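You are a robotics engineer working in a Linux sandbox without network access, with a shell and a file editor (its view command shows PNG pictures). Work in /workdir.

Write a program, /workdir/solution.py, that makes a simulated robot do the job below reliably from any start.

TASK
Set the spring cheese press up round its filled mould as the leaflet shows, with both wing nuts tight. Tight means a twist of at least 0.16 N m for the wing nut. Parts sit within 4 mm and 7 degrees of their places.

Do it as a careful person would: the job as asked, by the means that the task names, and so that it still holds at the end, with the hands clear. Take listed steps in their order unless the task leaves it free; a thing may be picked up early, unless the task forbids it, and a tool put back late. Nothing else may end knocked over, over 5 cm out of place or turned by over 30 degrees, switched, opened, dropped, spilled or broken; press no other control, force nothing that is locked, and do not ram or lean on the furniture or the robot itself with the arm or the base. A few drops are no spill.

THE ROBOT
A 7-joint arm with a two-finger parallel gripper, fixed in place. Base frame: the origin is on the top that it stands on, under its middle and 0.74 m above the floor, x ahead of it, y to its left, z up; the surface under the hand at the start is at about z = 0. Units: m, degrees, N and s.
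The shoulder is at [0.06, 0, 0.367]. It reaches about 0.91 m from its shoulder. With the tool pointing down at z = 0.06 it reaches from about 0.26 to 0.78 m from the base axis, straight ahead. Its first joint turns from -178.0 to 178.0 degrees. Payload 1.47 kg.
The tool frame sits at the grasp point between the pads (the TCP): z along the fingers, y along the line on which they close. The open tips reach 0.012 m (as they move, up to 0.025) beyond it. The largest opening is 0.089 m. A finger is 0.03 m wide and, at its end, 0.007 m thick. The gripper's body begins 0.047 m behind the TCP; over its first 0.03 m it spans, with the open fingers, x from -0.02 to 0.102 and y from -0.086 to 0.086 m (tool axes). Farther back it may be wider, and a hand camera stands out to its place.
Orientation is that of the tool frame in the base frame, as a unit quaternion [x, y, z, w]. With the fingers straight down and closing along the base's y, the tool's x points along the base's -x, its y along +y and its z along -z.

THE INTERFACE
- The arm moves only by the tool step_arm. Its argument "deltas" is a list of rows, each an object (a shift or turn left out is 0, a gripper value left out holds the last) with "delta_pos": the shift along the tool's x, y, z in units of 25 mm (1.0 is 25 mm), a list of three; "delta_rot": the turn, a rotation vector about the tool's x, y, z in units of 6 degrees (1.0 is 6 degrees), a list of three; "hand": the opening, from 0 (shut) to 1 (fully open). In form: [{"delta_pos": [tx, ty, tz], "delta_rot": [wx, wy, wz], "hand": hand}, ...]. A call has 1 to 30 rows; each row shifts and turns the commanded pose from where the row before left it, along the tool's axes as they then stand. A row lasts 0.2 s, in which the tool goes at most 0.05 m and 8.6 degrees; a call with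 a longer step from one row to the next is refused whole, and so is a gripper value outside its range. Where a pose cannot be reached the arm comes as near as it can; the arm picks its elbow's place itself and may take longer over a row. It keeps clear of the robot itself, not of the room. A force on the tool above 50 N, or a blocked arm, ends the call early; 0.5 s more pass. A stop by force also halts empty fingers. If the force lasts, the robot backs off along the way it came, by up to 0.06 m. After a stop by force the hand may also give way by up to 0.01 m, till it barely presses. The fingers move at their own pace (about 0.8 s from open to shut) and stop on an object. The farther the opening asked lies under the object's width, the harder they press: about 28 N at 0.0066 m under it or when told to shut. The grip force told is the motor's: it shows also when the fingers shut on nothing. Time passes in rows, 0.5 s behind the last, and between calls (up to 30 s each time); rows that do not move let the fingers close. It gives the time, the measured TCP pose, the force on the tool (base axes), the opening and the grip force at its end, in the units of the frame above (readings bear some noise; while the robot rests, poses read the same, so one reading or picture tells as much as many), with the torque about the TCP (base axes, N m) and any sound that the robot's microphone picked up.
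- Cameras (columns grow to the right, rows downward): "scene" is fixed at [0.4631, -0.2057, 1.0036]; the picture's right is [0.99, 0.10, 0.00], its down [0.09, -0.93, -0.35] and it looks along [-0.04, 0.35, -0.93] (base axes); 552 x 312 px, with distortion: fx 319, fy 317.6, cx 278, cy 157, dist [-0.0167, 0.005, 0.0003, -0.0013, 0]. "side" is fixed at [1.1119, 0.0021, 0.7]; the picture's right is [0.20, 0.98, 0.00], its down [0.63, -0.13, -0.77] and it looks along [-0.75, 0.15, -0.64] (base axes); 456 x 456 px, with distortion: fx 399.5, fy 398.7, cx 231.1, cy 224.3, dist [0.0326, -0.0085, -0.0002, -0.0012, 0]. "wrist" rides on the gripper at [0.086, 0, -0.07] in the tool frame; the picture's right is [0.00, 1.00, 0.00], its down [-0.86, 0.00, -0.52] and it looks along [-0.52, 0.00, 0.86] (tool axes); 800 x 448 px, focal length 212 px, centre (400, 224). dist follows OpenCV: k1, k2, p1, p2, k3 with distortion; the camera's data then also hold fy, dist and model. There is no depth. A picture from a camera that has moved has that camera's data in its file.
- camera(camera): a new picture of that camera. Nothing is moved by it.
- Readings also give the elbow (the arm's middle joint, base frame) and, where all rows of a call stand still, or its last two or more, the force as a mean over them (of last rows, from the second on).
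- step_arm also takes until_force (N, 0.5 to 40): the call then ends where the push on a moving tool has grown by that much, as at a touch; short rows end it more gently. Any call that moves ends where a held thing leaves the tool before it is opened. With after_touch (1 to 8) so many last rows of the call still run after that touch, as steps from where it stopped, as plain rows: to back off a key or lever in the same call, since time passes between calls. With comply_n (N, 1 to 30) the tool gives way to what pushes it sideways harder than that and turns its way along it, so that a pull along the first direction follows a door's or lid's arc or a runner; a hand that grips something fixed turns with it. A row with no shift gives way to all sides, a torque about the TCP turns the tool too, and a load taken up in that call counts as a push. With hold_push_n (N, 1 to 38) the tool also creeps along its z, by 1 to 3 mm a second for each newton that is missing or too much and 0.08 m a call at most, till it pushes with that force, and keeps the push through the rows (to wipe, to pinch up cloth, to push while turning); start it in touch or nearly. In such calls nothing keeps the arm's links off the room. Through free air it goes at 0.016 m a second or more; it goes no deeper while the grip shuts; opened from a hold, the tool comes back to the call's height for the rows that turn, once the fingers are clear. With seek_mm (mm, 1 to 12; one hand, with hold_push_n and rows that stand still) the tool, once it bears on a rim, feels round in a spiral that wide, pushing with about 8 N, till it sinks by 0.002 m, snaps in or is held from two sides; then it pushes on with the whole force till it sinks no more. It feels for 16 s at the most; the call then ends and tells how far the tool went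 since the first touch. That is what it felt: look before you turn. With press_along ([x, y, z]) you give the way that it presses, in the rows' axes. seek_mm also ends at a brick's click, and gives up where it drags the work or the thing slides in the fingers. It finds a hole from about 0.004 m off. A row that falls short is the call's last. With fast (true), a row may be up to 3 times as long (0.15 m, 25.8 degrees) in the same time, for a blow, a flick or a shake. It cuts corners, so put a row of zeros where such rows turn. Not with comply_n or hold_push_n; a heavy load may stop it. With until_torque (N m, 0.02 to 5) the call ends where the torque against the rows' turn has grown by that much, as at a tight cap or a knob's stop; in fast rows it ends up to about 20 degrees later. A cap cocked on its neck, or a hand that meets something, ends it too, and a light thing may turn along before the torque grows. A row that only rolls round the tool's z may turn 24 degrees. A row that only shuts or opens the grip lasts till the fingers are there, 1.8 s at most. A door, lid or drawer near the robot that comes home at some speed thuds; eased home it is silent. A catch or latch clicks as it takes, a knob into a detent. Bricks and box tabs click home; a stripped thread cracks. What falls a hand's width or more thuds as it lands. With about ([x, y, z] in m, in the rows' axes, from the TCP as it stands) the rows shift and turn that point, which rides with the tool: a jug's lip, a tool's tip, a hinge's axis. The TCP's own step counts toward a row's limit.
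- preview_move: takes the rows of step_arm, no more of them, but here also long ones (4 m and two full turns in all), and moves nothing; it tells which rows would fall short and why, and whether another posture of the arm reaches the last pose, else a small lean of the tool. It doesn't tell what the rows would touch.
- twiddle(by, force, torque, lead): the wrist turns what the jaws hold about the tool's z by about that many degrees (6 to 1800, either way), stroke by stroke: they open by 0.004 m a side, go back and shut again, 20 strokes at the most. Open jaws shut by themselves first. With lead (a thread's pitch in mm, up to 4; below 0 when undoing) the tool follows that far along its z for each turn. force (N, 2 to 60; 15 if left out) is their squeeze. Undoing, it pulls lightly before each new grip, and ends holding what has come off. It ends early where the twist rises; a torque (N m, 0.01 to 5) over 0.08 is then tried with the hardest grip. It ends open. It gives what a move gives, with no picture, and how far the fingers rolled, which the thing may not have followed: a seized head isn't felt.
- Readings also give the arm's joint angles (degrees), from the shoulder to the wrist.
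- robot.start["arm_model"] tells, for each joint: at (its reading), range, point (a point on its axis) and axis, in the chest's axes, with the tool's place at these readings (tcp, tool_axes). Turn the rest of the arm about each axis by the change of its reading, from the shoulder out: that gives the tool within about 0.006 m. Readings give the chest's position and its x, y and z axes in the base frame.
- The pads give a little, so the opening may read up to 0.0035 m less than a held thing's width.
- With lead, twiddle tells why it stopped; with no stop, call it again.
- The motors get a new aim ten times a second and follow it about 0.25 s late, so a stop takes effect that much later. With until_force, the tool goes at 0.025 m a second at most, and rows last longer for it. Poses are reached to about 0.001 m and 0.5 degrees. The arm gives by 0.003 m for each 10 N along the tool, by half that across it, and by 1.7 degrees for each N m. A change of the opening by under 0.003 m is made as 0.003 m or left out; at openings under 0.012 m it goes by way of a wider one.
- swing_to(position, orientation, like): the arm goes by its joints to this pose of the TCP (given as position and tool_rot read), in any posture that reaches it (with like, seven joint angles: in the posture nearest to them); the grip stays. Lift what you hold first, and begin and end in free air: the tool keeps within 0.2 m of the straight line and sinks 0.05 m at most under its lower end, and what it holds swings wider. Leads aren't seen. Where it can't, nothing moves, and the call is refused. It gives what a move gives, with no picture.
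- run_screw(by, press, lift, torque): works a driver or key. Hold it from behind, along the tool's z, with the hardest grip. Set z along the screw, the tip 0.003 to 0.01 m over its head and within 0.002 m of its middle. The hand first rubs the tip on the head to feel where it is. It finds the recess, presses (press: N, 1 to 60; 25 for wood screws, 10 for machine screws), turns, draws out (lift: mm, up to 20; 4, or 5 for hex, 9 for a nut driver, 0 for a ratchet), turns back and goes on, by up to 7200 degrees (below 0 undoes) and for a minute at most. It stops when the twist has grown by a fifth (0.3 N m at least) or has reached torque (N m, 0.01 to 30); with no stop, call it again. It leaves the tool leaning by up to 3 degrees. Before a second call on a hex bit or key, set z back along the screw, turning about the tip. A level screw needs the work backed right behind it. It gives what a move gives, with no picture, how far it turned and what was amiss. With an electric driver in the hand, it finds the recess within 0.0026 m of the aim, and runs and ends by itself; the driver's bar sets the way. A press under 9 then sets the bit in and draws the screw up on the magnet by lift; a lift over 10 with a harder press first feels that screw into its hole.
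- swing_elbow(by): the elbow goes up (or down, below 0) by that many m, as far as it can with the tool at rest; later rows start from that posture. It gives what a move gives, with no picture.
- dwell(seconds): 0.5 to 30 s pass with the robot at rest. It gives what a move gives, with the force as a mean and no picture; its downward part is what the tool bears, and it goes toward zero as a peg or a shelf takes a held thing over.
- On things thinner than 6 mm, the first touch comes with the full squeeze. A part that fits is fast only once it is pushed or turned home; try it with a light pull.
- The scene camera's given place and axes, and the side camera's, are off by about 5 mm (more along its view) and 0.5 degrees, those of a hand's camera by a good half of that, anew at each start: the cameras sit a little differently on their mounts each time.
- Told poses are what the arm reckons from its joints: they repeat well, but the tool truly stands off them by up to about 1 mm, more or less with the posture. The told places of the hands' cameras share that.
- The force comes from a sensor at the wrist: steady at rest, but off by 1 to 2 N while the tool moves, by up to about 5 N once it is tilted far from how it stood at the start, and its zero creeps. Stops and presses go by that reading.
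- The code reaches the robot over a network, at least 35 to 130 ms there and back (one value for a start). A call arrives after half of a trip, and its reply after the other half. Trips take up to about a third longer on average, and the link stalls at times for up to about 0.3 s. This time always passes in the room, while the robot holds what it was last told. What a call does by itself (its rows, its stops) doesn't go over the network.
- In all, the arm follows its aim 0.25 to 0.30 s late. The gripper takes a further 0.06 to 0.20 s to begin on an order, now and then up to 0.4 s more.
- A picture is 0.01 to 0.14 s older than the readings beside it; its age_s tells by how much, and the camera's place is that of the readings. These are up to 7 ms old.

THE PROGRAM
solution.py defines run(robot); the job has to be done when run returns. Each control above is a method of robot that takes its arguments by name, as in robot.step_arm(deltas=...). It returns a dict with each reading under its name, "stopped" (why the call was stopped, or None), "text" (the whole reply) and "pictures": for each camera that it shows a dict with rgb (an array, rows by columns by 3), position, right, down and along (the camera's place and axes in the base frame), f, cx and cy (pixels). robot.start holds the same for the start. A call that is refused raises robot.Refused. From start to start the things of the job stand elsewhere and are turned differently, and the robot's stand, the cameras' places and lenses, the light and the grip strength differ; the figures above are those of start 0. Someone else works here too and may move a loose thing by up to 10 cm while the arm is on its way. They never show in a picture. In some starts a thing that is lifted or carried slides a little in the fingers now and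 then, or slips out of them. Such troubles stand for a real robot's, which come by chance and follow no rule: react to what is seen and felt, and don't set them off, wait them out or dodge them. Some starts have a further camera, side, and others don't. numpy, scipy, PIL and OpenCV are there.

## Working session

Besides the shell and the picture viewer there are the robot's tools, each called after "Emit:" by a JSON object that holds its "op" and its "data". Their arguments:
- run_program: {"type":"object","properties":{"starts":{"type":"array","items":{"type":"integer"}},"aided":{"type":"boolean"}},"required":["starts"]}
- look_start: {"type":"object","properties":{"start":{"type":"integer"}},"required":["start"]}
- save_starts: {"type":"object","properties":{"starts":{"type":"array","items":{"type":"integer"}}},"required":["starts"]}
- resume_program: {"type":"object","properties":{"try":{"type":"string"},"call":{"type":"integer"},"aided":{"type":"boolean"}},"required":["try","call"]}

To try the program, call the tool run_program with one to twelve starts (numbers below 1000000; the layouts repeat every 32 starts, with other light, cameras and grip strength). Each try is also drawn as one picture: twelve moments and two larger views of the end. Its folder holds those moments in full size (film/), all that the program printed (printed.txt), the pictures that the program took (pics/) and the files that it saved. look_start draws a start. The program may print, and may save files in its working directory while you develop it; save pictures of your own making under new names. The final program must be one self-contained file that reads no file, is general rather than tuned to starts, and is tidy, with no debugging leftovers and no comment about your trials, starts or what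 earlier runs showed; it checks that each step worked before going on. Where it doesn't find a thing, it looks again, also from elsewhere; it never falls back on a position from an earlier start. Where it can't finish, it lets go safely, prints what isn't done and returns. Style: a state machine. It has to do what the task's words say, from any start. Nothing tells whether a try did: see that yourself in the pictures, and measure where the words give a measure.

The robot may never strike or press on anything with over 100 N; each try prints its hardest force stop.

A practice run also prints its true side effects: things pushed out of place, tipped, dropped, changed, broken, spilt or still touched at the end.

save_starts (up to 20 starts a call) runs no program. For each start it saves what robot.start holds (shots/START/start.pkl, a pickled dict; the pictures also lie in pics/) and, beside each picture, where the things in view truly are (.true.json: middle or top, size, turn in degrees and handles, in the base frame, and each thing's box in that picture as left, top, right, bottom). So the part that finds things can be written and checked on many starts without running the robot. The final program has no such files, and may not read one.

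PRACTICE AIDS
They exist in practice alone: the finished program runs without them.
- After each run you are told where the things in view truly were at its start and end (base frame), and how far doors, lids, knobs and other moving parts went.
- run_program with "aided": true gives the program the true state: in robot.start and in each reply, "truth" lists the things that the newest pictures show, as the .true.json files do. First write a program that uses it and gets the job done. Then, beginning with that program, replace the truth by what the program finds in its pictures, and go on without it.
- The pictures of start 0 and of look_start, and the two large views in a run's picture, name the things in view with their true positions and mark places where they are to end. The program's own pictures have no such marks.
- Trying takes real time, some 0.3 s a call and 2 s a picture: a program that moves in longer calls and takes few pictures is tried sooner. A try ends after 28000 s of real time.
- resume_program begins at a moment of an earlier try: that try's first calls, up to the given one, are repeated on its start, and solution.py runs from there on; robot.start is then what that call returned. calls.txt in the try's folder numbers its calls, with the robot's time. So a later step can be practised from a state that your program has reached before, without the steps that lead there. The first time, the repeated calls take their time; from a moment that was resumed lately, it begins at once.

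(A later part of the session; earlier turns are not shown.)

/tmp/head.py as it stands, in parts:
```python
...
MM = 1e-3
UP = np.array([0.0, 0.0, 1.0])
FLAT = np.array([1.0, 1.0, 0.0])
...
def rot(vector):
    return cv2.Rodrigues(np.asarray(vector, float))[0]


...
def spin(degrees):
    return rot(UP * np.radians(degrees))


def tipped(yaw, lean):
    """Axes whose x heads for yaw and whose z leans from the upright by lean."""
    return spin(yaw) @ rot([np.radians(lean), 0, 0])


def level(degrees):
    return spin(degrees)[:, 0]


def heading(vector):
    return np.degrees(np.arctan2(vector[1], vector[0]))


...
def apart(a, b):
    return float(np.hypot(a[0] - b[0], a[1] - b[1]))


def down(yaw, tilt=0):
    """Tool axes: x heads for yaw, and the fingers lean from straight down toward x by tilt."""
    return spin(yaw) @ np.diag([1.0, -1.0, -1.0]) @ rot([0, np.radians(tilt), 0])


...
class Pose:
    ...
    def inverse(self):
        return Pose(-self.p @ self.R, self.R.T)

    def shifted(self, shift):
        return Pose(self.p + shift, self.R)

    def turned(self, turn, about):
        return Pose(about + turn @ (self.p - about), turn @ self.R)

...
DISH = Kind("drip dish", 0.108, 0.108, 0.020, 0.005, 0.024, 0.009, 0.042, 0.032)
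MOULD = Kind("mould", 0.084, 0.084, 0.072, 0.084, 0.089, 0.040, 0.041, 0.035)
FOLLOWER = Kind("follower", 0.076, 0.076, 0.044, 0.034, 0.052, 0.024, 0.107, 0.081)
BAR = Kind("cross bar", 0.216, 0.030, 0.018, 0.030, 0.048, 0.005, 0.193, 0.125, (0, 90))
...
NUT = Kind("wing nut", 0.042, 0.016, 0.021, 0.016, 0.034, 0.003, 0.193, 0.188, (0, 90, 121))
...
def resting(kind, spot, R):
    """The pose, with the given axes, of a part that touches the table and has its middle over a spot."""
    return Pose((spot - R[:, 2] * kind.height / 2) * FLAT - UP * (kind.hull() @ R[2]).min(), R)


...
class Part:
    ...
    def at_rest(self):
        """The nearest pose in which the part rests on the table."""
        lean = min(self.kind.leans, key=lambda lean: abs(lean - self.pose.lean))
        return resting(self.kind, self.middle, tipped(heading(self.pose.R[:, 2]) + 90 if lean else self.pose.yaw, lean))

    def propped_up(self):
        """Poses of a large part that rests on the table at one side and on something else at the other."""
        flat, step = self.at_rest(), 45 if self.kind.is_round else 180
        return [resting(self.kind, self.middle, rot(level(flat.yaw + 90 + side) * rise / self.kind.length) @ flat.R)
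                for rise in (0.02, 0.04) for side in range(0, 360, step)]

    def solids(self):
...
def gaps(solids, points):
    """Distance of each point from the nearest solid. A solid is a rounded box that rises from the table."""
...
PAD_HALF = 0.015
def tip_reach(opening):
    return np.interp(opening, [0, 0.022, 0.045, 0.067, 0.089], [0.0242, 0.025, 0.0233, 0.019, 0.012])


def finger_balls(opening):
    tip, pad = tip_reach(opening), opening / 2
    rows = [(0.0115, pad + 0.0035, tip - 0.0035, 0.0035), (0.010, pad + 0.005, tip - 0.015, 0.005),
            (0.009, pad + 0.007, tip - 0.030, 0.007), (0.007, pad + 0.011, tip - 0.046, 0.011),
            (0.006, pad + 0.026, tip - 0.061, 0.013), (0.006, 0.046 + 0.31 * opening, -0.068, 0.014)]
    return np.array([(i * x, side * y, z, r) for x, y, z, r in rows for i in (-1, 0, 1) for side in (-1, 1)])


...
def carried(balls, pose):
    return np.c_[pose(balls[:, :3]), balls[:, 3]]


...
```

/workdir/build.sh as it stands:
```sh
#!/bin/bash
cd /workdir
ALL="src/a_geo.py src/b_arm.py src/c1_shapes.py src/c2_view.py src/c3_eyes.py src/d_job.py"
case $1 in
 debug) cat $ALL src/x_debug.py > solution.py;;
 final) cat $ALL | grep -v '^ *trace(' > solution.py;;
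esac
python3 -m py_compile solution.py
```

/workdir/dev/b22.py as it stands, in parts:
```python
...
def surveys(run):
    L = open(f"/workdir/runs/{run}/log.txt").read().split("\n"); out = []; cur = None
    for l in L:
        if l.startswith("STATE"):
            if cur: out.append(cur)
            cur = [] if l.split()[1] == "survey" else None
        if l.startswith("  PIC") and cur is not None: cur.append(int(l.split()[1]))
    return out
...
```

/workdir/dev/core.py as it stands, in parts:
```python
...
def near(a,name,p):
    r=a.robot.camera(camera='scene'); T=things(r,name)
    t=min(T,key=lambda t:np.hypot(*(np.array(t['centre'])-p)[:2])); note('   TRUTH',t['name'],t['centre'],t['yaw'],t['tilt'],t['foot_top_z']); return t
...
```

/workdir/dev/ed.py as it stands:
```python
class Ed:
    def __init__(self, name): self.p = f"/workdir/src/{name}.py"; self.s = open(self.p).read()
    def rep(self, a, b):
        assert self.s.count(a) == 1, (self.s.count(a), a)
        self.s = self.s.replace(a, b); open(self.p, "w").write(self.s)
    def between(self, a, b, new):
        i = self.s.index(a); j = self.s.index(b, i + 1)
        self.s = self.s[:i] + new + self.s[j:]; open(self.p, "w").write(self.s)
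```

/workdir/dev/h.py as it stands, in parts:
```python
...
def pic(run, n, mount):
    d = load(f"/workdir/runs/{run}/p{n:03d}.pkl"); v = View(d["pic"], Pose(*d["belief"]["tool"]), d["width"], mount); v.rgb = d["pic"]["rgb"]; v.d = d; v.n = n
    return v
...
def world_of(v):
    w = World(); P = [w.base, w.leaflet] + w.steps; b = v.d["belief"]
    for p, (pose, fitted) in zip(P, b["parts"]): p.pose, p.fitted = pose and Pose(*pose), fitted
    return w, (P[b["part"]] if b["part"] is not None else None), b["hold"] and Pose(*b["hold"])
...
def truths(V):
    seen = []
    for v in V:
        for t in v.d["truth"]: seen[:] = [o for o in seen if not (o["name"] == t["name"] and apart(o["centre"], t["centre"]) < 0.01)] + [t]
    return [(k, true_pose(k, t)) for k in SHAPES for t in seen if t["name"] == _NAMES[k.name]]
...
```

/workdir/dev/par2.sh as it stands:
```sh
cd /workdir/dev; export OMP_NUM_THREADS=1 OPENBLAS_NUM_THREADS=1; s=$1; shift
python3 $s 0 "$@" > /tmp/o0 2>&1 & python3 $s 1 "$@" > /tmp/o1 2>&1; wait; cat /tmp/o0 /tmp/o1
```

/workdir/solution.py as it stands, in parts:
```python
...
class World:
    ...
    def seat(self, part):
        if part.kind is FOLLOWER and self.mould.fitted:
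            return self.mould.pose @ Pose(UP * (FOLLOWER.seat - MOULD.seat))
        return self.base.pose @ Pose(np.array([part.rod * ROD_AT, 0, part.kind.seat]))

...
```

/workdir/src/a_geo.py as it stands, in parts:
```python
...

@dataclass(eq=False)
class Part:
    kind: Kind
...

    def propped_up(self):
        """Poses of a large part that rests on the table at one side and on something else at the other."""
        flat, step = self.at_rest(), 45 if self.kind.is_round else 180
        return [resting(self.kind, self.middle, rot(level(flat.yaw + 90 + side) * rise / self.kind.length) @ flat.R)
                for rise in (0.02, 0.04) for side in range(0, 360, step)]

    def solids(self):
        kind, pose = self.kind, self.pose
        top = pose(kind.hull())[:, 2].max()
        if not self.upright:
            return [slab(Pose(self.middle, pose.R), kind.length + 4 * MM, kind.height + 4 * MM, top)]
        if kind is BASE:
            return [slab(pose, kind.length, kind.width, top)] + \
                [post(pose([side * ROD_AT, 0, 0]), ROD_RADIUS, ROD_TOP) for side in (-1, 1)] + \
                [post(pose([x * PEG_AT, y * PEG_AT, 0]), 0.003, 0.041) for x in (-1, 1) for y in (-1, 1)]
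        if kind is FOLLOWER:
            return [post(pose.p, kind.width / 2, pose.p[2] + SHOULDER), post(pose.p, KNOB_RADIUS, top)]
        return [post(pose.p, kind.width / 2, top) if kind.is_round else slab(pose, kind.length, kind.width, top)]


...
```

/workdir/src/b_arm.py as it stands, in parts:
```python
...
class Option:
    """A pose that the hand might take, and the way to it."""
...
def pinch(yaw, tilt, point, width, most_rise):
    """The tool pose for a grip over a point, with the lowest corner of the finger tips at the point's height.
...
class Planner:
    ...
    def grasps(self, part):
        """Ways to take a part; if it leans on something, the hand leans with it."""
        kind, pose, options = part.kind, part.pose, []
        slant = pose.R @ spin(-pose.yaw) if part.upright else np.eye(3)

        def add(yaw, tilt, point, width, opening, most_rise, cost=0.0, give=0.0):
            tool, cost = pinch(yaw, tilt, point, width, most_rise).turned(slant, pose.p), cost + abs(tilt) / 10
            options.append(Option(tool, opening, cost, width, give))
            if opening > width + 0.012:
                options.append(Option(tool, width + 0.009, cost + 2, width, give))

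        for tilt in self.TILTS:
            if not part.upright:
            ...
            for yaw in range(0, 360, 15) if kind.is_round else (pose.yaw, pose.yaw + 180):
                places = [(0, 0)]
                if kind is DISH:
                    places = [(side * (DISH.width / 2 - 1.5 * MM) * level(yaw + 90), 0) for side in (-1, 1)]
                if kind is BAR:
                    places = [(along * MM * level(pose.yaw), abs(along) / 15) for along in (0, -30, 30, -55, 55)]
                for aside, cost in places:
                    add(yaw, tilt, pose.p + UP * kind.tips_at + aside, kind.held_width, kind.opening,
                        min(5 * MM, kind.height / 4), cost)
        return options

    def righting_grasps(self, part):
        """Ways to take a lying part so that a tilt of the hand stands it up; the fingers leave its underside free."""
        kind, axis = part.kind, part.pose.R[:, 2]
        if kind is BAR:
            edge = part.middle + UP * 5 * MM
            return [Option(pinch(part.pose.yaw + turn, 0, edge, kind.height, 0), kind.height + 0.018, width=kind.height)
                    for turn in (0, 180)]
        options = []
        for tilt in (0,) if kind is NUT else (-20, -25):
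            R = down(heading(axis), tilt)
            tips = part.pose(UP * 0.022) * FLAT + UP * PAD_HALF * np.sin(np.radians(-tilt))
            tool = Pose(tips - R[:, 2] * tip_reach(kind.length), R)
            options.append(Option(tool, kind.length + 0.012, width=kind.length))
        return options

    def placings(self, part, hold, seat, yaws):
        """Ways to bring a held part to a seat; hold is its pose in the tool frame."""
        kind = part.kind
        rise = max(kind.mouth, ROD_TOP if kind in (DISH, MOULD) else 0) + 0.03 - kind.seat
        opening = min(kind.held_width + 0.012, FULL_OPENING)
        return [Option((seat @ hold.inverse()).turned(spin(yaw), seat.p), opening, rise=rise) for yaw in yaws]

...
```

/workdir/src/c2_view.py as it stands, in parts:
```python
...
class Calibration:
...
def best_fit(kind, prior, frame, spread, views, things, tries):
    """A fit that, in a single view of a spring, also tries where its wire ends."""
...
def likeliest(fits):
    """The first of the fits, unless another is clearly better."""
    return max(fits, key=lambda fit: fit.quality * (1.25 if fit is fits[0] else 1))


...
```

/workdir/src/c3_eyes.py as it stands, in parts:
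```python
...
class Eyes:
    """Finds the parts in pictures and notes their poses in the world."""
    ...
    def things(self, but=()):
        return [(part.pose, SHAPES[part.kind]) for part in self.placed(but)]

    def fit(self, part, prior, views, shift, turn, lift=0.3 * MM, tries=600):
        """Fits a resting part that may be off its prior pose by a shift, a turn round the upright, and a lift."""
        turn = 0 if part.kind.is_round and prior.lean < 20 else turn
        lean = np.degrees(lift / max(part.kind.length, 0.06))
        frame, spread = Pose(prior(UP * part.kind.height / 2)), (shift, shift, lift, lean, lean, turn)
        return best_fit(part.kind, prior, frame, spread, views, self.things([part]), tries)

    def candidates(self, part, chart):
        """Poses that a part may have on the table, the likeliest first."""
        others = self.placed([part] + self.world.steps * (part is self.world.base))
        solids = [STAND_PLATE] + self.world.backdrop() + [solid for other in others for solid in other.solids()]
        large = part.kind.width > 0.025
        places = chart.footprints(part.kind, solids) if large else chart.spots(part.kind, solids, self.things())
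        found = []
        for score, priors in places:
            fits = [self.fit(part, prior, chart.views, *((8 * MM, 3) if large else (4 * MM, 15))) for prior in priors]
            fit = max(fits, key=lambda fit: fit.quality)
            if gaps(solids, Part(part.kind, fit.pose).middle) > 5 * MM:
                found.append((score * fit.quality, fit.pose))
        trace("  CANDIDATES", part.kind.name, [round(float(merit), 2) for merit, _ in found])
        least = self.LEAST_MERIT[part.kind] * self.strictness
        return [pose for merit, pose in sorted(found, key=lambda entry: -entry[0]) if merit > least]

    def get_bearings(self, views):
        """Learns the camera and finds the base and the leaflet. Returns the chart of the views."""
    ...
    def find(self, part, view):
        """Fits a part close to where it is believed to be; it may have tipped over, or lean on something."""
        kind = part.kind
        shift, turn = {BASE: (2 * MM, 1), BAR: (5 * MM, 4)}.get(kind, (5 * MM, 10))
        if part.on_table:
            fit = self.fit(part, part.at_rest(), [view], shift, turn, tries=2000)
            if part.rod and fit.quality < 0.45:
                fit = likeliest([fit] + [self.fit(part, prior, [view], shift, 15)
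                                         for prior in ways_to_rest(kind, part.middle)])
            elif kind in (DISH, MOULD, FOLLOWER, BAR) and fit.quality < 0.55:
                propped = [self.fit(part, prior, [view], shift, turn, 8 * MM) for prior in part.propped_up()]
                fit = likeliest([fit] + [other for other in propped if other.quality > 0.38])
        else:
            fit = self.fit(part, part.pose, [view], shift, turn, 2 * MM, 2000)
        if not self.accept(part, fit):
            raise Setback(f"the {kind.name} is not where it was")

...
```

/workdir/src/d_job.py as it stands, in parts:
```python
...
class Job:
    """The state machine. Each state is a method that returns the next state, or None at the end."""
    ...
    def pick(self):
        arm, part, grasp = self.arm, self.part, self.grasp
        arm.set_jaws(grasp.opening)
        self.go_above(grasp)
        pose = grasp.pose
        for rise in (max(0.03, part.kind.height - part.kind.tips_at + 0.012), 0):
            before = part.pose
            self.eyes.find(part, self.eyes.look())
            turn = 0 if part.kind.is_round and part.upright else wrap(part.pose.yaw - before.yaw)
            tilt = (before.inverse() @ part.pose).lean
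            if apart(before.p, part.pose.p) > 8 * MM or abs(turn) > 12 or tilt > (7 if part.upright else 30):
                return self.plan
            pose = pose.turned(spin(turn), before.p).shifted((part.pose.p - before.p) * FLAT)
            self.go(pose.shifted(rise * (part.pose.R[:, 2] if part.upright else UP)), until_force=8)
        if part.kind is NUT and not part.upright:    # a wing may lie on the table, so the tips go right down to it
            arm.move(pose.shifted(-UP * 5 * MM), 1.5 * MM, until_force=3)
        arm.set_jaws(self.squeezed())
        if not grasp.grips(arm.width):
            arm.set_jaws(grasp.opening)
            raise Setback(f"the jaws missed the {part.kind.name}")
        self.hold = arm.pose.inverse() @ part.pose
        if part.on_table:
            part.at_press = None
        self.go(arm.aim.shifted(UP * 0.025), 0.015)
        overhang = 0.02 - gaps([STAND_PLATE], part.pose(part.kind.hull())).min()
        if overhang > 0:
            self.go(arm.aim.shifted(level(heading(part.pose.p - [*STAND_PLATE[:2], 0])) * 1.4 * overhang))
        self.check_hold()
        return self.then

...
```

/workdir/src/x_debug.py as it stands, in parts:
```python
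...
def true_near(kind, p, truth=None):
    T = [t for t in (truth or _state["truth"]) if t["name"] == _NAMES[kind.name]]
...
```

Emit:
{"op": "resume_program", "data": {"try": "042_start340", "call": 38}}

```text
start 340: the program ran to its end; ended at 142 s after 35 calls; force stops 0; side effects: press dish is still touched; picture: runs/044_start340/film.png
truly, at the start (base frame, m): press base middle [0.427, -0.039, 0.096], turned -45.0 degrees; drip dish middle [0.2, 0.126, 0.01], turned -42.0 degrees; filled cheese mould middle [0.314, 0.185, 0.036], turned -145.0 degrees; cheese follower middle [0.716, -0.145, 0.022], turned -44.0 degrees; cross bar middle [0.193, -0.159, 0.009], turned 25.0 degrees; press spring middle [0.618, -0.025, 0.014], turned -21.0 degrees; thrust collar middle [0.532, -0.254, 0.005], turned 65.0 degrees; press spring middle [0.553, 0.059, 0.014], turned 45.0 degrees; thrust collar middle [0.577, -0.12, 0.005], turned -146.0 degrees; wing nut middle [0.439, -0.274, 0.008], turned 81.0 degrees; wing nut middle [0.262, -0.259, 0.008], turned 127.0 degrees; cheese press leaflet middle [0.589, 0.205, 0.133], turned -46.0 degrees
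truly, at the end (base frame, m): press base middle [0.427, -0.039, 0.096], turned -45.0 degrees; drip dish middle [0.341, -0.413, 0.266], turned 162.0 degrees; filled cheese mould middle [0.314, 0.185, 0.036], turned -145.0 degrees; cheese follower middle [0.716, -0.145, 0.022], turned -44.0 degrees; cross bar middle [0.193, -0.159, 0.009], turned 25.0 degrees; press spring middle [0.618, -0.025, 0.014], turned -21.0 degrees; thrust collar middle [0.532, -0.254, 0.005], turned 65.0 degrees; press spring middle [0.553, 0.059, 0.014], turned 45.0 degrees; thrust collar middle [0.577, -0.12, 0.005], turned -146.0 degrees; wing nut middle [0.439, -0.274, 0.008], turned 81.0 degrees; wing nut middle [0.262, -0.259, 0.008], turned 127.0 degrees
-58. -13.  10.]
  REF [  88.   44. -101.  141.  -99.  -51.   44.]
  ok  [ 81.  38. -89. 139. -88. -38.  35.] [ 81.  36. -89. 140. -88. -36.  35.]
  ok  [  95.   50. -112.  143. -110.  -64.   53.] [  94.   50. -112.  143. -110.  -64.   52.]
  REF [ 108.   61. -135.  147. -132.  -89.   70.]
  ok  [ 101.   55. -124.  145. -121.  -76.   61.] [ 102.   56. -124.  145. -121.  -76.   62.]
  ok  [ 108.   61. -135.  147. -132.  -89.   70.] [ 107.   62. -135.  147. -132.  -90.   69.]
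[28, -7, 1, 123, 0, 63, -34]
  ok  [  87.   45. -101.  141.  -99.  -52.   43.] [  87.   46. -101.  141.  -98.  -52.   43.]
  ok  [ 68.  28. -67. 135. -66. -13.  18.] [ 68.  28. -67. 135. -67. -13.  19.]
  ok  [ 48.  10. -33. 129. -33.  25.  -8.] [ 47.  10. -32. 129. -33.  25.  -8.]
  ok  [ 28.  -7.   1. 123.   0.  63. -34.] [ 28.  -7.   2. 123.  -0.  63. -34.]
[90, 47, -114, 128, -113, -65, 59]
  ok  [ 48.  11. -37. 125. -38.  20.  -3.] [ 46.  11. -35. 125. -38.  20.  -2.]
  ok  [ 69.  29. -76. 126. -75. -22.  28.] [ 69.  29. -75. 126. -76. -22.  28.]
  ok  [  90.   47. -114.  128. -113.  -65.   59.] [  90.   48. -114.  128. -113.  -65.   59.]
[-2, -17, 2, 124, 7, 83, -149]
  ok  [ 67.  31. -85. 127. -83. -28.   7.] [ 67.  30. -84. 128. -81. -27.   5.]
  REF [ 44.  15. -56. 126. -53.   9. -45.]
  ok  [ 50.  19. -63. 126. -60.  -0. -32.] [ 50.  20. -64. 126. -63.  -1. -30.]
  ok  [ 32.   7. -42. 126. -38.  27. -71.] [ 32.   7. -41. 126. -38.  27. -71.]
  ok  [  15.   -5.  -20.  125.  -15.   55. -110.] [  17.   -5.  -22.  125.  -15.   55. -110.]
  ok  [  -2.  -17.    2.  124.    7.   83. -149.] [  -3.  -17.    3.  124.    7.   83. -149.]
[67, 31, -85, 127, -83, -28, 7]
  ok  [ 20.  -1. -27. 125. -23.  46. -97.] [ 16.  -1. -22. 125. -23.  46. -97.]
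  ok  [ 44.  15. -56. 126. -53.   9. -45.] [ 44.  15. -56. 126. -54.   9. -44.]
  REF [ 67.  31. -85. 127. -83. -28.   7.]
  ok  [ 55.  23. -70. 127. -68.  -9. -19.] [ 56.  23. -70. 128. -64. -10. -23.]
  ok  [ 67.  31. -85. 127. -83. -28.   7.] [ 67.  28. -84. 128. -83. -25.   6.]
[-58, 0, 4, 123, -17, 56, 51]
  REF [ 25.  19. -54. 126. -61.   2.  21.]
  ok  [ 42.  22. -66. 127. -70.  -9.  15.] [ 42.  22. -66. 127. -70.  -9.  15.]
  ok  [ 17.  17. -48. 126. -57.   7.  24.] [ 17.  17. -48. 126. -57.   8.  24.]
  ok  [ -8.  11. -31. 125. -44.  24.  33.] [ -8.  11. -30. 125. -44.  24.  33.]
  ok  [-33.   6. -13. 124. -30.  40.  42.] [-32.   6. -15. 124. -30.  40.  42.]
  ok  [-58.   0.   4. 123. -17.  56.  51.] [-35.   0. -19. 123. -17.  56.  51.]
```

```bash
cd /workdir && python3 - <<'EOF'
import sys; sys.path.insert(0,'dev')
from ed import Ed
e=Ed('a_geo')
e.between('''    def propped_up(self):''','''    def solids(self):''','''    def off_rest(self):
        """The motion from that pose to the one that it has; it is none unless the part lies on something."""
        return self.pose @ self.at_rest().inverse()

''')
e.rep('''@dataclass(eq=False)
class Part:''','''def ways_to_lean(kind, spot, yaw):
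    """Poses of a large part that rests on the table at one side and on something else at the other."""
    turns = [rot(level(yaw + side) * np.arctan2(rise, kind.length if side % 180 else kind.width))
             for rise in (0.02, 0.04) for side in range(0, 360, 45 if kind.is_round else 90)]
    poses = [resting(kind, spot, turn @ tipped(yaw, lean)) for lean in kind.leans for turn in turns]
    return [pose for pose in poses if pose.lean < 100]


@dataclass(eq=False)
class Part:''')
e=Ed('b_arm')
e.rep('''        """Ways to take a part; if it leans on something, the hand leans with it."""
        kind, pose, options = part.kind, part.pose, []
        slant = pose.R @ spin(-pose.yaw) if part.upright else np.eye(3)
''','''        """Ways to take a part from above."""
        kind, pose, options = part.kind, part.at_rest(), []
''')
e.rep('''pinch(yaw, tilt, point, width, most_rise).turned(slant, pose.p), cost''','''pinch(yaw, tilt, point, width, most_rise), cost''')
e.rep('''                        min(5 * MM, kind.height / 4), cost)
        return options
''','''                        min(5 * MM, kind.height / 4), cost)
        return self.brought_to(part, options)
''')
e.between('''        kind, axis = part.kind, part.pose.R[:, 2]''','''    def placings(''','''        kind, pose = part.kind, part.at_rest()
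        if kind is BAR:
            edge = pose(UP * kind.height / 2) + UP * 5 * MM
            options = [Option(pinch(pose.yaw + turn, 0, edge, kind.height, 0), kind.height + 0.018, width=kind.height)
                       for turn in (0, 180)]
            return self.brought_to(part, options)
        options = []
        for tilt in (0,) if kind is NUT else (-20, -25):
            R = down(heading(pose.R[:, 2]), tilt)
            tips = pose(UP * 0.022) * FLAT + UP * PAD_HALF * np.sin(np.radians(-tilt))
            tool = Pose(tips - R[:, 2] * tip_reach(kind.length), R)
            options.append(Option(tool, kind.length + 0.012, width=kind.length))
        return self.brought_to(part, options)

    def brought_to(self, part, options):
        """Takes grasps that suit a part at rest to where it really is, and draws the fingers back off the table."""
        motion = part.off_rest()
        for option in options:
            tool = motion @ option.pose
            fingers = carried(finger_balls(option.opening), tool)
            back = max(0, (fingers[:, 3] - fingers[:, 2]).max()) / motion.R[2, 2]
            option.pose, option.cost = tool.shifted(motion.R[:, 2] * back), option.cost + back / MM
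        return options

''')
e=Ed('c3_eyes')
e.rep('''        lean = np.degrees(lift / max(part.kind.length, 0.06))
        frame, spread = Pose(prior(UP * part.kind.height / 2)), (shift, shift, lift, lean, lean, turn)
        return best_fit(part.kind, prior, frame, spread, views, self.things([part]), tries)
''','''        leans = np.degrees(lift / np.maximum([part.kind.width, part.kind.length], 0.06))
        frame, spread = Pose(prior(UP * part.kind.height / 2), spin(prior.yaw)), (shift, shift, lift, *leans, turn)
        return best_fit(part.kind, prior, frame, spread, views, self.things([part]), tries)

    def or_leaning(self, part, fit, near, views):
        """A fit, or, if it is a poor one of a large loose part, a better one in which that leans on something."""
        if part.kind not in (DISH, MOULD, FOLLOWER, BAR) or fit.quality > 0.55:
            return fit
        priors = ways_to_lean(part.kind, near(UP * part.kind.height / 2), near.yaw)
        fits = [self.fit(part, prior, views, 5 * MM, 4, 8 * MM) for prior in priors]
        return likeliest([fit] + [other for other in fits if other.quality > 0.38])
''')
e.rep('''            fit = max(fits, key=lambda fit: fit.quality)
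            if gaps(solids''','''            fit = max(fits, key=lambda fit: fit.quality)
            if score > 0.4:
                fit = self.or_leaning(part, fit, fit.pose, chart.views)
            if gaps(solids''')
e.rep('''            elif kind in (DISH, MOULD, FOLLOWER, BAR) and fit.quality < 0.55:
                propped = [self.fit(part, prior, [view], shift, turn, 8 * MM) for prior in part.propped_up()]
                fit = likeliest([fit] + [other for other in propped if other.quality > 0.38])
''','''            fit = self.or_leaning(part, fit, part.pose, [view])
''')
e=Ed('d_job')
e.rep('''tilt > (7 if part.upright else 30):''','''tilt > (12 if part.rod else 7):''')
e.rep('''pose.shifted(rise * (part.pose.R[:, 2] if part.upright else UP))''','''pose.shifted(part.off_rest().R[:, 2] * rise)''')
EOF
sed -n '/def grasps/,/def placings/p' src/b_arm.py
cat > dev/b25.py <<'EOF'
# replay surveys: candidates of the large parts with leaning fits
from h import *
import h
from b22 import surveys
k = int(sys.argv[1]); runs = [f.split("/")[-2] for p in sys.argv[2].split(",") for f in sorted(glob.glob(f"/workdir/runs/{p}*/log.txt"))]
jobs = [(run, pics) for run in runs for pics in surveys(run)]
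for run, pics in jobs[k::2]:
    cal = Calibration(); V = [pic(run, n, cal) for n in pics]
    w, part, _ = world_of(V[-1]); e = Eyes(None, w); e.calibration = cal
    if w.steps[3].fitted: continue
    T = truths(V); TT = [t for v in V for t in v.d["truth"]]
    for p in w.steps:
        if not p.fitted: p.pose = None
    chart = e.get_bearings(V); line = f"{run} {pics[0]}"; t0 = time.process_time()
    for p in (w.steps[3], w.steps[2], w.steps[1], w.steps[0]):
        if p.fitted: continue
        Eyes.LEAST_MERIT[p.kind] = 0; m = []
        h.trace = lambda *a: m.extend(a[2]) if a[0].strip() == "CANDIDATES" else None
        poses = e.candidates(p, chart); m = sorted(m, reverse=True); p.pose = poses[0]
        def what(pose):
            mid = pose(UP * p.kind.height / 2); t = true_near(p.kind, mid, TT)
            return (f"T{t['tilt']}/{pose.lean:.0f}" + (f" {np.round((mid - t['centre']) * 1e3)}" if pose.lean > 2 else "") if apart(t["centre"], mid) < 0.04 else f"-{pose.lean:.0f}")
        line += f" | {p.kind.name[:3]}: " + ", ".join(f"{what(q)} {a}" for a, q in list(zip(m, poses))[:2])
    print(line, f"{time.process_time() - t0:.0f}s", flush=True)
EOF
time bash dev/par2.sh b25.py 042_start338,039_start302,040,042_start33[2-5]
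```

```text
    def grasps(self, part):
        """Ways to take a part from above."""
        kind, pose, options = part.kind, part.at_rest(), []

        def add(yaw, tilt, point, width, opening, most_rise, cost=0.0, give=0.0):
            tool, cost = pinch(yaw, tilt, point, width, most_rise), cost + abs(tilt) / 10
            options.append(Option(tool, opening, cost, width, give))
            if opening > width + 0.012:
                options.append(Option(tool, width + 0.009, cost + 2, width, give))

        for tilt in self.TILTS:
            if not part.upright:
                axis = heading(pose.R[:, 2])
                for yaw in (axis, axis + 180):
                    if kind is not BAR:
                        add(yaw, tilt, pose(UP * 0.016) * FLAT, kind.length, kind.length + 0.016, 2 * MM)
                    between_wings = NUT.height - SHOULDER if kind is NUT else 0
                    add(yaw + 90, tilt, part.middle * FLAT, kind.height, kind.height + 0.018, 6 * MM,
                        1 + abs(tilt) / 10, between_wings)
                continue
            for yaw in range(0, 360, 15) if kind.is_round else (pose.yaw, pose.yaw + 180):
                places = [(0, 0)]
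                if kind is DISH:
                    places = [(side * (DISH.width / 2 - 1.5 * MM) * level(yaw + 90), 0) for side in (-1, 1)]
                if kind is BAR:
                    places = [(along * MM * level(pose.yaw), abs(along) / 15) for along in (0, -30, 30, -55, 55)]
                for aside, cost in places:
                    add(yaw, tilt, pose.p + UP * kind.tips_at + aside, kind.held_width, kind.opening,
                        min(5 * MM, kind.height / 4), cost)
        return self.brought_to(part, options)

    def righting_grasps(self, part):
        """Ways to take a lying part so that a tilt of the hand stands it up; the fingers leave its underside free."""
        kind, pose = part.kind, part.at_rest()
        if kind is BAR:
            edge = pose(UP * kind.height / 2) + UP * 5 * MM
            options = [Option(pinch(pose.yaw + turn, 0, edge, kind.height, 0), kind.height + 0.018, width=kind.height)
                       for turn in (0, 180)]
            return self.brought_to(part, options)
        options = []
        for tilt in (0,) if kind is NUT else (-20, -25):
            R = down(heading(pose.R[:, 2]), tilt)
            tips = pose(UP * 0.022) * FLAT + UP * PAD_HALF * np.sin(np.radians(-tilt))
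            tool = Pose(tips - R[:, 2] * tip_reach(kind.length), R)
            options.append(Option(tool, kind.length + 0.012, width=kind.length))
        return self.brought_to(part, options)

    def brought_to(self, part, options):
        """Takes grasps that suit a part at rest to where it really is, and draws the fingers back off the table."""
        motion = part.off_rest()
        for option in options:
            tool = motion @ option.pose
            fingers = carried(finger_balls(option.opening), tool)
            back = max(0, (fingers[:, 3] - fingers[:, 2]).max()) / motion.R[2, 2]
            option.pose, option.cost = tool.shifted(motion.R[:, 2] * back), option.cost + back / MM
        return options

    def placings(self, part, hold, seat, yaws):
042_start338 5 | cro: T0/0 0.68, -0 0.25 | fol: T0/0 0.65, -0 0.05 | mou: T0/0 0.62, -0 0.09 | dri: T0/0 0.42, -0 0.0 13s
042_start338 36 | cro: T32/36 [-1. -1. -0.] 0.64, -90 0.3 9s
042_start338 50 | cro: T32/35 [-1. -1.  0.] 0.59, -60 0.24 8s
042_start338 63 | cro: T32/34 [-0. -1.  1.] 0.64, -18 0.2 9s
039_start302 5 | cro: T0/0 0.67, -32 0.24 | fol: T0/0 0.56, -0 0.09 | mou: T0/0 0.57, -0 0.02 | dri: T0/0 0.31, -0 0.02 15s
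039_start302 21 | cro: T0/0 0.67, -90 0.11 | fol: T0/0 0.63, -0 0.06 | mou: T0/0 0.67, -0 0.1 | dri: T19/17 [-1. -1. -1.] 0.29, -0 0.02 21s
039_start302 36 | cro: T0/0 0.64, -36 0.21 | fol: T0/0 0.67, -0 0.05 | mou: T0/0 0.61, -27 0.25 | dri: T0/0 0.43, -0 0.13 18s
040_start302 11 | cro: T0/0 0.62, -53 0.22 | fol: T0/0 0.65, -0 0.05 | mou: T0/0 0.55, -28 0.25 | dri: T19/18 [-0. -0. -0.] 0.28, -0 0.12 19s
042_start332 5 | cro: T0/0 0.63, -19 0.31 | fol: T0/0 0.67, -37 0.21 | mou: T0/0 0.59, -21 0.34 | dri: T0/0 0.45, -0 0.18 19s
042_start334 5 | cro: T0/0 0.69, -0 0.17 | fol: T0/0 0.63, -0 0.09 | mou: T0/0 0.57, -0 0.08 | dri: T0/0 0.38, -0 0.02 15s
042_start335 18 | cro: T0/0 0.69, -56 0.2 | fol: T0/0 0.68, -0 0.06 | mou: T0/0 0.6, -30 0.23 11s
042_start338 28 | cro: T180/0 0.71, -60 0.24 7s
042_start338 43 | cro: T32/33 [-1. -1.  1.] 0.64, -90 0.32 7s
042_start338 57 | cro: T32/34 [-0. -1.  0.] 0.64, -13 0.26 10s
042_start338 70 | cro: T32/35 [-1. -1. -0.] 0.61, -59 0.2 9s
039_start302 13 | cro: T0/0 0.62, -33 0.19 | fol: T0/0 0.63, -0 0.06 | mou: T0/0 0.57, -27 0.26 | dri: T19/18 [-1. -1. -0.] 0.29, -0 0.12 20s
039_start302 28 | cro: T0/0 0.7, -28 0.18 | fol: T0/0 0.63, -0 0.06 | mou: T0/0 0.6, -0 0.16 | dri: T19/16 [-1. -0. -0.] 0.21, -0 0.02 16s
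040_start302 5 | cro: T0/0 0.7, -90 0.15 | fol: T0/0 0.63, -0 0.06 | mou: T0/0 0.57, -0 0.06 | dri: T19/18 [-0. -1. -2.] 0.26, -0 0.02 17s
042_start333 5 | cro: T0/0 0.73, -68 0.18 | fol: T0/0 0.63, -0 0.04 | mou: T0/0 0.62, -0 0.11 | dri: T0/0 0.44, -0 0.13 16s
042_start334 18 | cro: T0/0 0.63, -47 0.24 | fol: T0/0 0.63, -20 0.19 | mou: T0/0 0.59, -27 0.28 13s
042_start335 5 | cro: T0/0 0.75, -90 0.15 | fol: T0/0 0.69, -0 0.07 | mou: T0/0 0.59, -0 0.08 | dri: T0/0 0.42, -0 0.01 17s
real	4m54.926s
user	8m59.319s
sys	0m3.790s
```

```bash
cd /workdir && ./build.sh debug; awk 'length>120' src/[abcd]*.py | grep -v "trace("
```

```text
(no output)
```

Emit:
{"op": "resume_program", "data": {"try": "042_start338", "call": 126, "aided": true}}

```text
start 338: the program ran to its end; ended at 695 s after 146 calls; force stops 0; side effects: none; picture: runs/045_start338/film.png
truly, at the start (base frame, m): press base middle [0.45, 0.13, 0.096], turned 0.0 degrees; drip dish middle [0.228, 0.049, 0.01], turned 9.0 degrees; filled cheese mould middle [0.153, 0.295, 0.036], turned -34.0 degrees; cheese follower middle [0.74, 0.155, 0.022], turned -27.0 degrees; cross bar middle [0.401, -0.099, 0.009], turned 66.0 degrees; press spring middle [0.598, 0.158, 0.014], turned 145.0 degrees; thrust collar middle [0.493, 0.0, 0.005], turned -127.0 degrees; press spring middle [0.616, 0.11, 0.014], turned -47.0 degrees; thrust collar middle [0.625, 0.23, 0.005], turned -76.0 degrees; wing nut middle [0.771, 0.03, 0.008], turned -59.0 degrees; wing nut middle [0.55, -0.078, 0.008], turned -138.0 degrees
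truly, at the end (base frame, m): press base middle [0.45, 0.13, 0.096], turned 0.0 degrees; drip dish middle [0.451, 0.131, 0.042], turned 60.0 degrees; filled cheese mould middle [0.451, 0.13, 0.071], turned -139.0 degrees; cheese follower middle [0.451, 0.13, 0.103], turned 3.0 degrees; cross bar middle [0.512, -0.139, 0.016], turned 71.0 degrees; press spring middle [0.598, 0.158, 0.014], turned 145.0 degrees; thrust collar middle [0.493, 0.0, 0.005], turned -127.0 degrees; press spring middle [0.616, 0.11, 0.014], turned -47.0 degrees; thrust collar middle [0.625, 0.23, 0.005], turned -76.0 degrees; wing nut middle [0.771, 0.03, 0.008], turned -59.0 degrees; wing nut middle [0.551, -0.079, 0.008], turned -134.0 degrees
choose: the drip dish is not in sight
choose: the drip dish is not in sight
choose: the drip dish is not in sight
choose: the drip dish is not in sight
choose: the drip dish is not in sight
choose: the drip dish is not in sight
choose: the drip dish is not in sight
plan: there is no room to take the drip dish
Not done: drip dish not fitted, mould not fitted, follower not fitted, cross bar not fitted, spring not fitted, spring not fitted, collar not fitted, collar not fitted, wing nut not fitted, wing nut not fitted, wing nut not tight, wing nut not tight
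```

```bash
cd /workdir && cat > dev/x_fitted.py <<'EOF'
_look_round = Job.look_round
def look_round(self):
    state = _look_round(self)
    for p in self.world.steps[:_FITTED]: p.pose = self.world.seat(p); p.fitted = True
    return state
Job.look_round = look_round
EOF
./build.sh debug; (echo "_FITTED = 3"; cat dev/x_fitted.py) >> solution.py
```

```text
(no output)
```

Emit:
{"op": "resume_program", "data": {"try": "042_start338", "call": 126, "aided": true}}

```text
start 338: the program ran to its end; ended at 1029 s after 410 calls; force stops 0; side effects: none; picture: runs/046_start338/film.png
truly, at the start (base frame, m): press base middle [0.45, 0.13, 0.096], turned 0.0 degrees; drip dish middle [0.228, 0.049, 0.01], turned 9.0 degrees; filled cheese mould middle [0.153, 0.295, 0.036], turned -34.0 degrees; cheese follower middle [0.74, 0.155, 0.022], turned -27.0 degrees; cross bar middle [0.401, -0.099, 0.009], turned 66.0 degrees; press spring middle [0.598, 0.158, 0.014], turned 145.0 degrees; thrust collar middle [0.493, 0.0, 0.005], turned -127.0 degrees; press spring middle [0.616, 0.11, 0.014], turned -47.0 degrees; thrust collar middle [0.625, 0.23, 0.005], turned -76.0 degrees; wing nut middle [0.771, 0.03, 0.008], turned -59.0 degrees; wing nut middle [0.55, -0.078, 0.008], turned -138.0 degrees
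truly, at the end (base frame, m): press base middle [0.449, 0.13, 0.096], turned 0.0 degrees; drip dish middle [0.45, 0.131, 0.042], turned 60.0 degrees; filled cheese mould middle [0.45, 0.13, 0.071], turned -139.0 degrees; cheese follower middle [0.451, 0.13, 0.103], turned 3.0 degrees; cross bar middle [0.45, 0.13, 0.134], turned 0.0 degrees; press spring middle [0.362, 0.131, 0.157], turned -137.0 degrees; thrust collar middle [0.538, 0.13, 0.176], turned -37.0 degrees; press spring middle [0.538, 0.13, 0.157], turned 103.0 degrees; thrust collar middle [0.362, 0.13, 0.175], turned 88.0 degrees; wing nut middle [0.361, 0.13, 0.191], turned -79.0 degrees; wing nut middle [0.537, 0.13, 0.191], turned 99.0 degrees; cheese press leaflet middle [0.461, 0.372, 0.133], turned 0.0 degrees
choose: the wing nut is not in sight
The press is set up, and both wing nuts are tight.
```

```bash
cd /workdir && grep -v "swing\|PIC\|MOUNT" runs/046_start338/log.txt | awk '/STATE plan cross bar/{f=1} f' | head -48 | cut -c1-190; grep "STATE survey\|CANDIDATES wing\|    wing nut\|SETBACK\|note_fit" runs/046_start338/log.txt
```

```text
STATE plan cross bar
STATE pick cross bar
  394.7 set_jaws p [0.3309 0.2376 0.3099] e [ 0.2  0.4 -0.1] [-0.1 -0.2  0.1] F [-0.2 -0.3 -0.6] T [ 0.04 -0.04  0.01] w 0.0389 [ 41 -20   0 140   0  60 -35]   
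  399.1 follow p [ 0.5003 -0.136   0.1339] e [ 0.7 -0.1  0.5] [ 0.1 -0.   0.1] F [-0.4 -0.1 -0.5] T [-0.01 -0.09  0.05] w 0.0389 [ -4  20 -15 155  -6 -31 -80]   
  FIT cross bar q 0.73 err [-0.6 -0.4 -1. ] yaw 0.1 lean 35/32
  403.5 follow p [ 0.4834 -0.1301  0.058 ] e [ 0.2 -0.5 -0.1] [0.1 0.  0.3] F [-0.5 -0.3 -0.3] T [ 0.02 -0.08  0.06] w 0.0389 [ -4  39 -13 152  -6 -46 -78]   [('until_force', 8)]
  FIT cross bar q 0.75 err [-0.8 -0.3 -0.3] yaw 0.4 lean 33/32
  405.9 follow p [ 0.4986 -0.1349  0.0344] e [-0.2  0.2  1. ] [0.1 0.1 0.1] F [-2.   0.6  3.2] T [ 0.04 -0.01  0.03] w 0.0389 [ -5  45 -12 147  -6 -47 -77]   [('until_force', 8)]
  407.1 set_jaws p [ 0.4987 -0.1349  0.0337] e [-0.1  0.2  0.3] [0.1 0.2 0.1] F [-0.3  0.4  0.7] T [-0.14 -0.04  0.07] w 0.0305 [ -5  45 -12 147  -6 -47 -77]   
  408.2 follow p [ 0.4988 -0.1349  0.058 ] e [-0.   0.2 -0.4] [0.1 0.  0. ] F [-0.3  0.  -1. ] T [ 0.   -0.03  0.03] w 0.0305 [ -5  39 -13 149  -6 -44 -78]   
STATE carry cross bar
  409.7 follow p [ 0.4986 -0.135   0.1402] e [-0.2  0.1 -0.1] [0.2 0.1 0.1] F [-0.2 -0.2 -1.5] T [ 0.   -0.07  0.04] w 0.0305 [ -2  19 -16 156  -7 -30 -80]   
STATE align cross bar
  HAND cross bar q 0.73 err [ 0.4 -0.5 -0.3] yaw 0.2 lean 1/1
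  FIT base q 0.57 err [ 0.  -0.2 -0.3] yaw -0.3 lean 0/0
  419.7 follow p [0.4499 0.1312 0.2391] e [ 0.   0.1 -0. ] [-0.1 -0.1 -0. ] F [-0.3  0.  -1.4] T [-0.01 -0.03  0.01] w 0.0305 [ 18  -3   2 136  -4  48  23]   [('until_force', 8)]
  HAND cross bar q 0.71 err [ 0.3 -1.  -0.2] yaw -0.3 lean 0/0
  FIT base q 0.64 err [ 0.4 -0.3 -0.3] yaw -0.1 lean 0/0
  421.1 follow p [0.4498 0.1313 0.2286] e [-0.1  0.4  0.3] [-0.   0.1 -0.3] F [-0.5  0.  -1.3] T [ 0.   -0.06  0.  ] w 0.0305 [ 18  -2   2 137  -4  46  23]   [('until_force', 8)]
STATE enter cross bar
  421.9 follow p [0.4498 0.1313 0.2274] e [-0.1  0.4  0.1] [-0.   0.2 -0.3] F [-0.3  0.  -1.2] T [ 0.   -0.04  0.  ] w 0.0305 [ 18  -2   2 137  -4  46  23]   
  424.8 follow p [0.45   0.1306 0.2176] e [ 0.1 -0.3  0.3] [-0.   0.1 -0.2] F [-0.4 -0.1 -1.2] T [ 0.01 -0.06  0.01] w 0.0305 [ 18  -1   2 138  -4  44  23]   [('until_force', 7)]
LOWER 0 0 [0.4504 0.1294 0.1863] [-0.4 -0.1 -1.2]
STATE lower cross bar
  427.8 follow p [0.4501 0.1301 0.1621] e [ 0.2 -0.8  0.1] [-0.   0.2 -0.2] F [-0.4 -0.1 -1.1] T [ 0.01 -0.05  0.01] w 0.0305 [ 18   6   2 140  -5  35  24]   [('until_force', 10)]
  429.4 follow p [0.4506 0.1304 0.156 ] e [ 0.7 -0.5  0.8] [-0.   0.1 -0.2] F [-0.2  0.   1. ] T [-0.01 -0.06  0.02] w 0.0305 [ 18   7   1 140  -6  34  24]   [('until_force', 4)]
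  430.4 set_jaws p [0.4504 0.1301 0.155 ] e [ 0.5 -0.8 -0.2] [-0.   0.1 -0.2] F [-0.3 -0.1 -0.4] T [ 0.02 -0.03  0.02] w 0.0423 [ 18   8   1 140  -6  34  24]   
  431.9 follow p [0.4497 0.13   0.2538] e [-0.2 -0.9  0.6] [-0.   0.  -0.2] F [-0.6 -0.2 -0.6] T [ 0.01 -0.09  0.02] w 0.0423 [ 18  -5   2 135  -4  51  22]   
STATE check_fit cross bar
  FIT base q 0.69 err [ 0.5 -0.2 -0.2] yaw -0.0 lean 0/0
  FIT cross bar q 0.73 err [ 0.6 -0.8  0.2] yaw -0.3 lean 0/0
STATE note_fit cross bar
STATE choose cross bar
STATE plan spring
STATE pick spring
  433.3 set_jaws p [0.45   0.1301 0.2535] e [ 0.1 -0.8  0.3] [-0.   0.1 -0.2] F [-0.5 -0.1 -0.8] T [ 0.   -0.07  0.02] w 0.0325 [ 18  -5   2 135  -4  51  22]   
  434.2 follow p [0.4502 0.1301 0.2603] e [ 0.3 -0.8  0.2] [-0.   0.1 -0.2] F [-0.5 -0.3 -0.8] T [ 0.02 -0.05  0.  ] w 0.0325 [ 18  -6   2 134  -3  52  22]   
  437.6 follow p [0.6184 0.1067 0.1325] e [ 0.2  0.2 -0.5] [0.2 0.  0.1] F [-0.9 -0.1 -0.5] T [ 0.03 -0.13  0.  ] w 0.0325 [  9  36  -2 100  14  49  58]   
  FIT spring q 0.42 err [ 0.7  0.2 -0. ] yaw 0.0 lean 0/0
  442.3 follow p [0.6192 0.1067 0.0672] e [0.4 0.2 0.2] [ 0.1 -0.1  0.1] F [-0.6 -0.2 -0.4] T [ 0.04 -0.07 -0.02] w 0.0325 [ 9 44 -1 99 15 42 57]   [('until_force', 8)]
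  FIT spring q 0.44 err [ 0.7  0.2 -0.1] yaw 0.0 lean 0/0
  445.8 follow p [0.619  0.1065 0.0326] e [ 0.2 -0.  -0.4] [ 0.1 -0.1  0.1] F [-0.5  0.3 -0.5] T [-0.02 -0.07  0.  ] w 0.0325 [ 8 48  0 98 16 39 56]   [('until_force', 8)]
  447.0 set_jaws p [0.619  0.1065 0.0328] e [ 0.2 -0.  -0.2] [ 0.1 -0.1  0.1] F [-0.6  0.1 -0.3] T [ 0.   -0.08  0.  ] w 0.0148 [ 8 48  0 98 16 39 56]   
  448.0 follow p [0.6187 0.1065 0.0582] e [-0.1 -0.   0.2] [ 0.1 -0.1  0.1] F [-0.4 -0.1 -0.9] T [ 0.04 -0.06  0.  ] w 0.0148 [ 9 45 -1 99 15 41 56]   
STATE carry spring
  450.2 follow p [0.6187 0.1064 0.2598] e [-0.1 -0.1 -0. ] [0.2 0.  0.1] F [-0.7 -0.2 -0.3] T [ 0.03 -0.08 -0.02] w 0.0148 [10 25 -3 94 12 65 62]   
  454.3 follow p [0.5384 0.1341 0.2562] e [0.1 0.1 0.4] [-0.   0.1 -0.2] F [-0.6 -0.2 -0.4] T [ 0.03 -0.09  0.02] w 0.0148 [ 18  12   2 114 -11  58 -64]   
STATE align spring
    wing nut NONE
    wing nut NONE
STATE survey None
  CANDIDATES wing nut [0.48, 0.08, 0.06, 0.07, 0.03]
    wing nut NONE
    wing nut err [ 0.2 -1.1 -0. ] yaw 0.4 lean 90/90
STATE survey cross bar
  CANDIDATES wing nut [0.4, 0.15, 0.06, 0.06, 0.06]
    wing nut NONE
    wing nut err [ 0.5 -0.3  0.1] yaw 0.0 lean 90/90
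STATE survey cross bar
  CANDIDATES wing nut [0.51, 0.1, 0.08, 0.05, 0.06]
    wing nut NONE
    wing nut err [ 0.7 -0.8  0. ] yaw 0.0 lean 90/90
STATE note_fit cross bar
STATE note_fit spring
STATE note_fit spring
STATE note_fit collar
STATE note_fit collar
SETBACK the wing nut is not in sight
STATE survey wing nut
  CANDIDATES wing nut [0.5, 0.47, 0.08, 0.06, 0.07, 0.04]
    wing nut err [-0.  -1.3  0. ] yaw -1.4 lean 90/90
    wing nut err [ 0.7 -0.7 -0. ] yaw 1.1 lean 90/90
STATE note_fit wing nut
STATE note_fit wing nut
```

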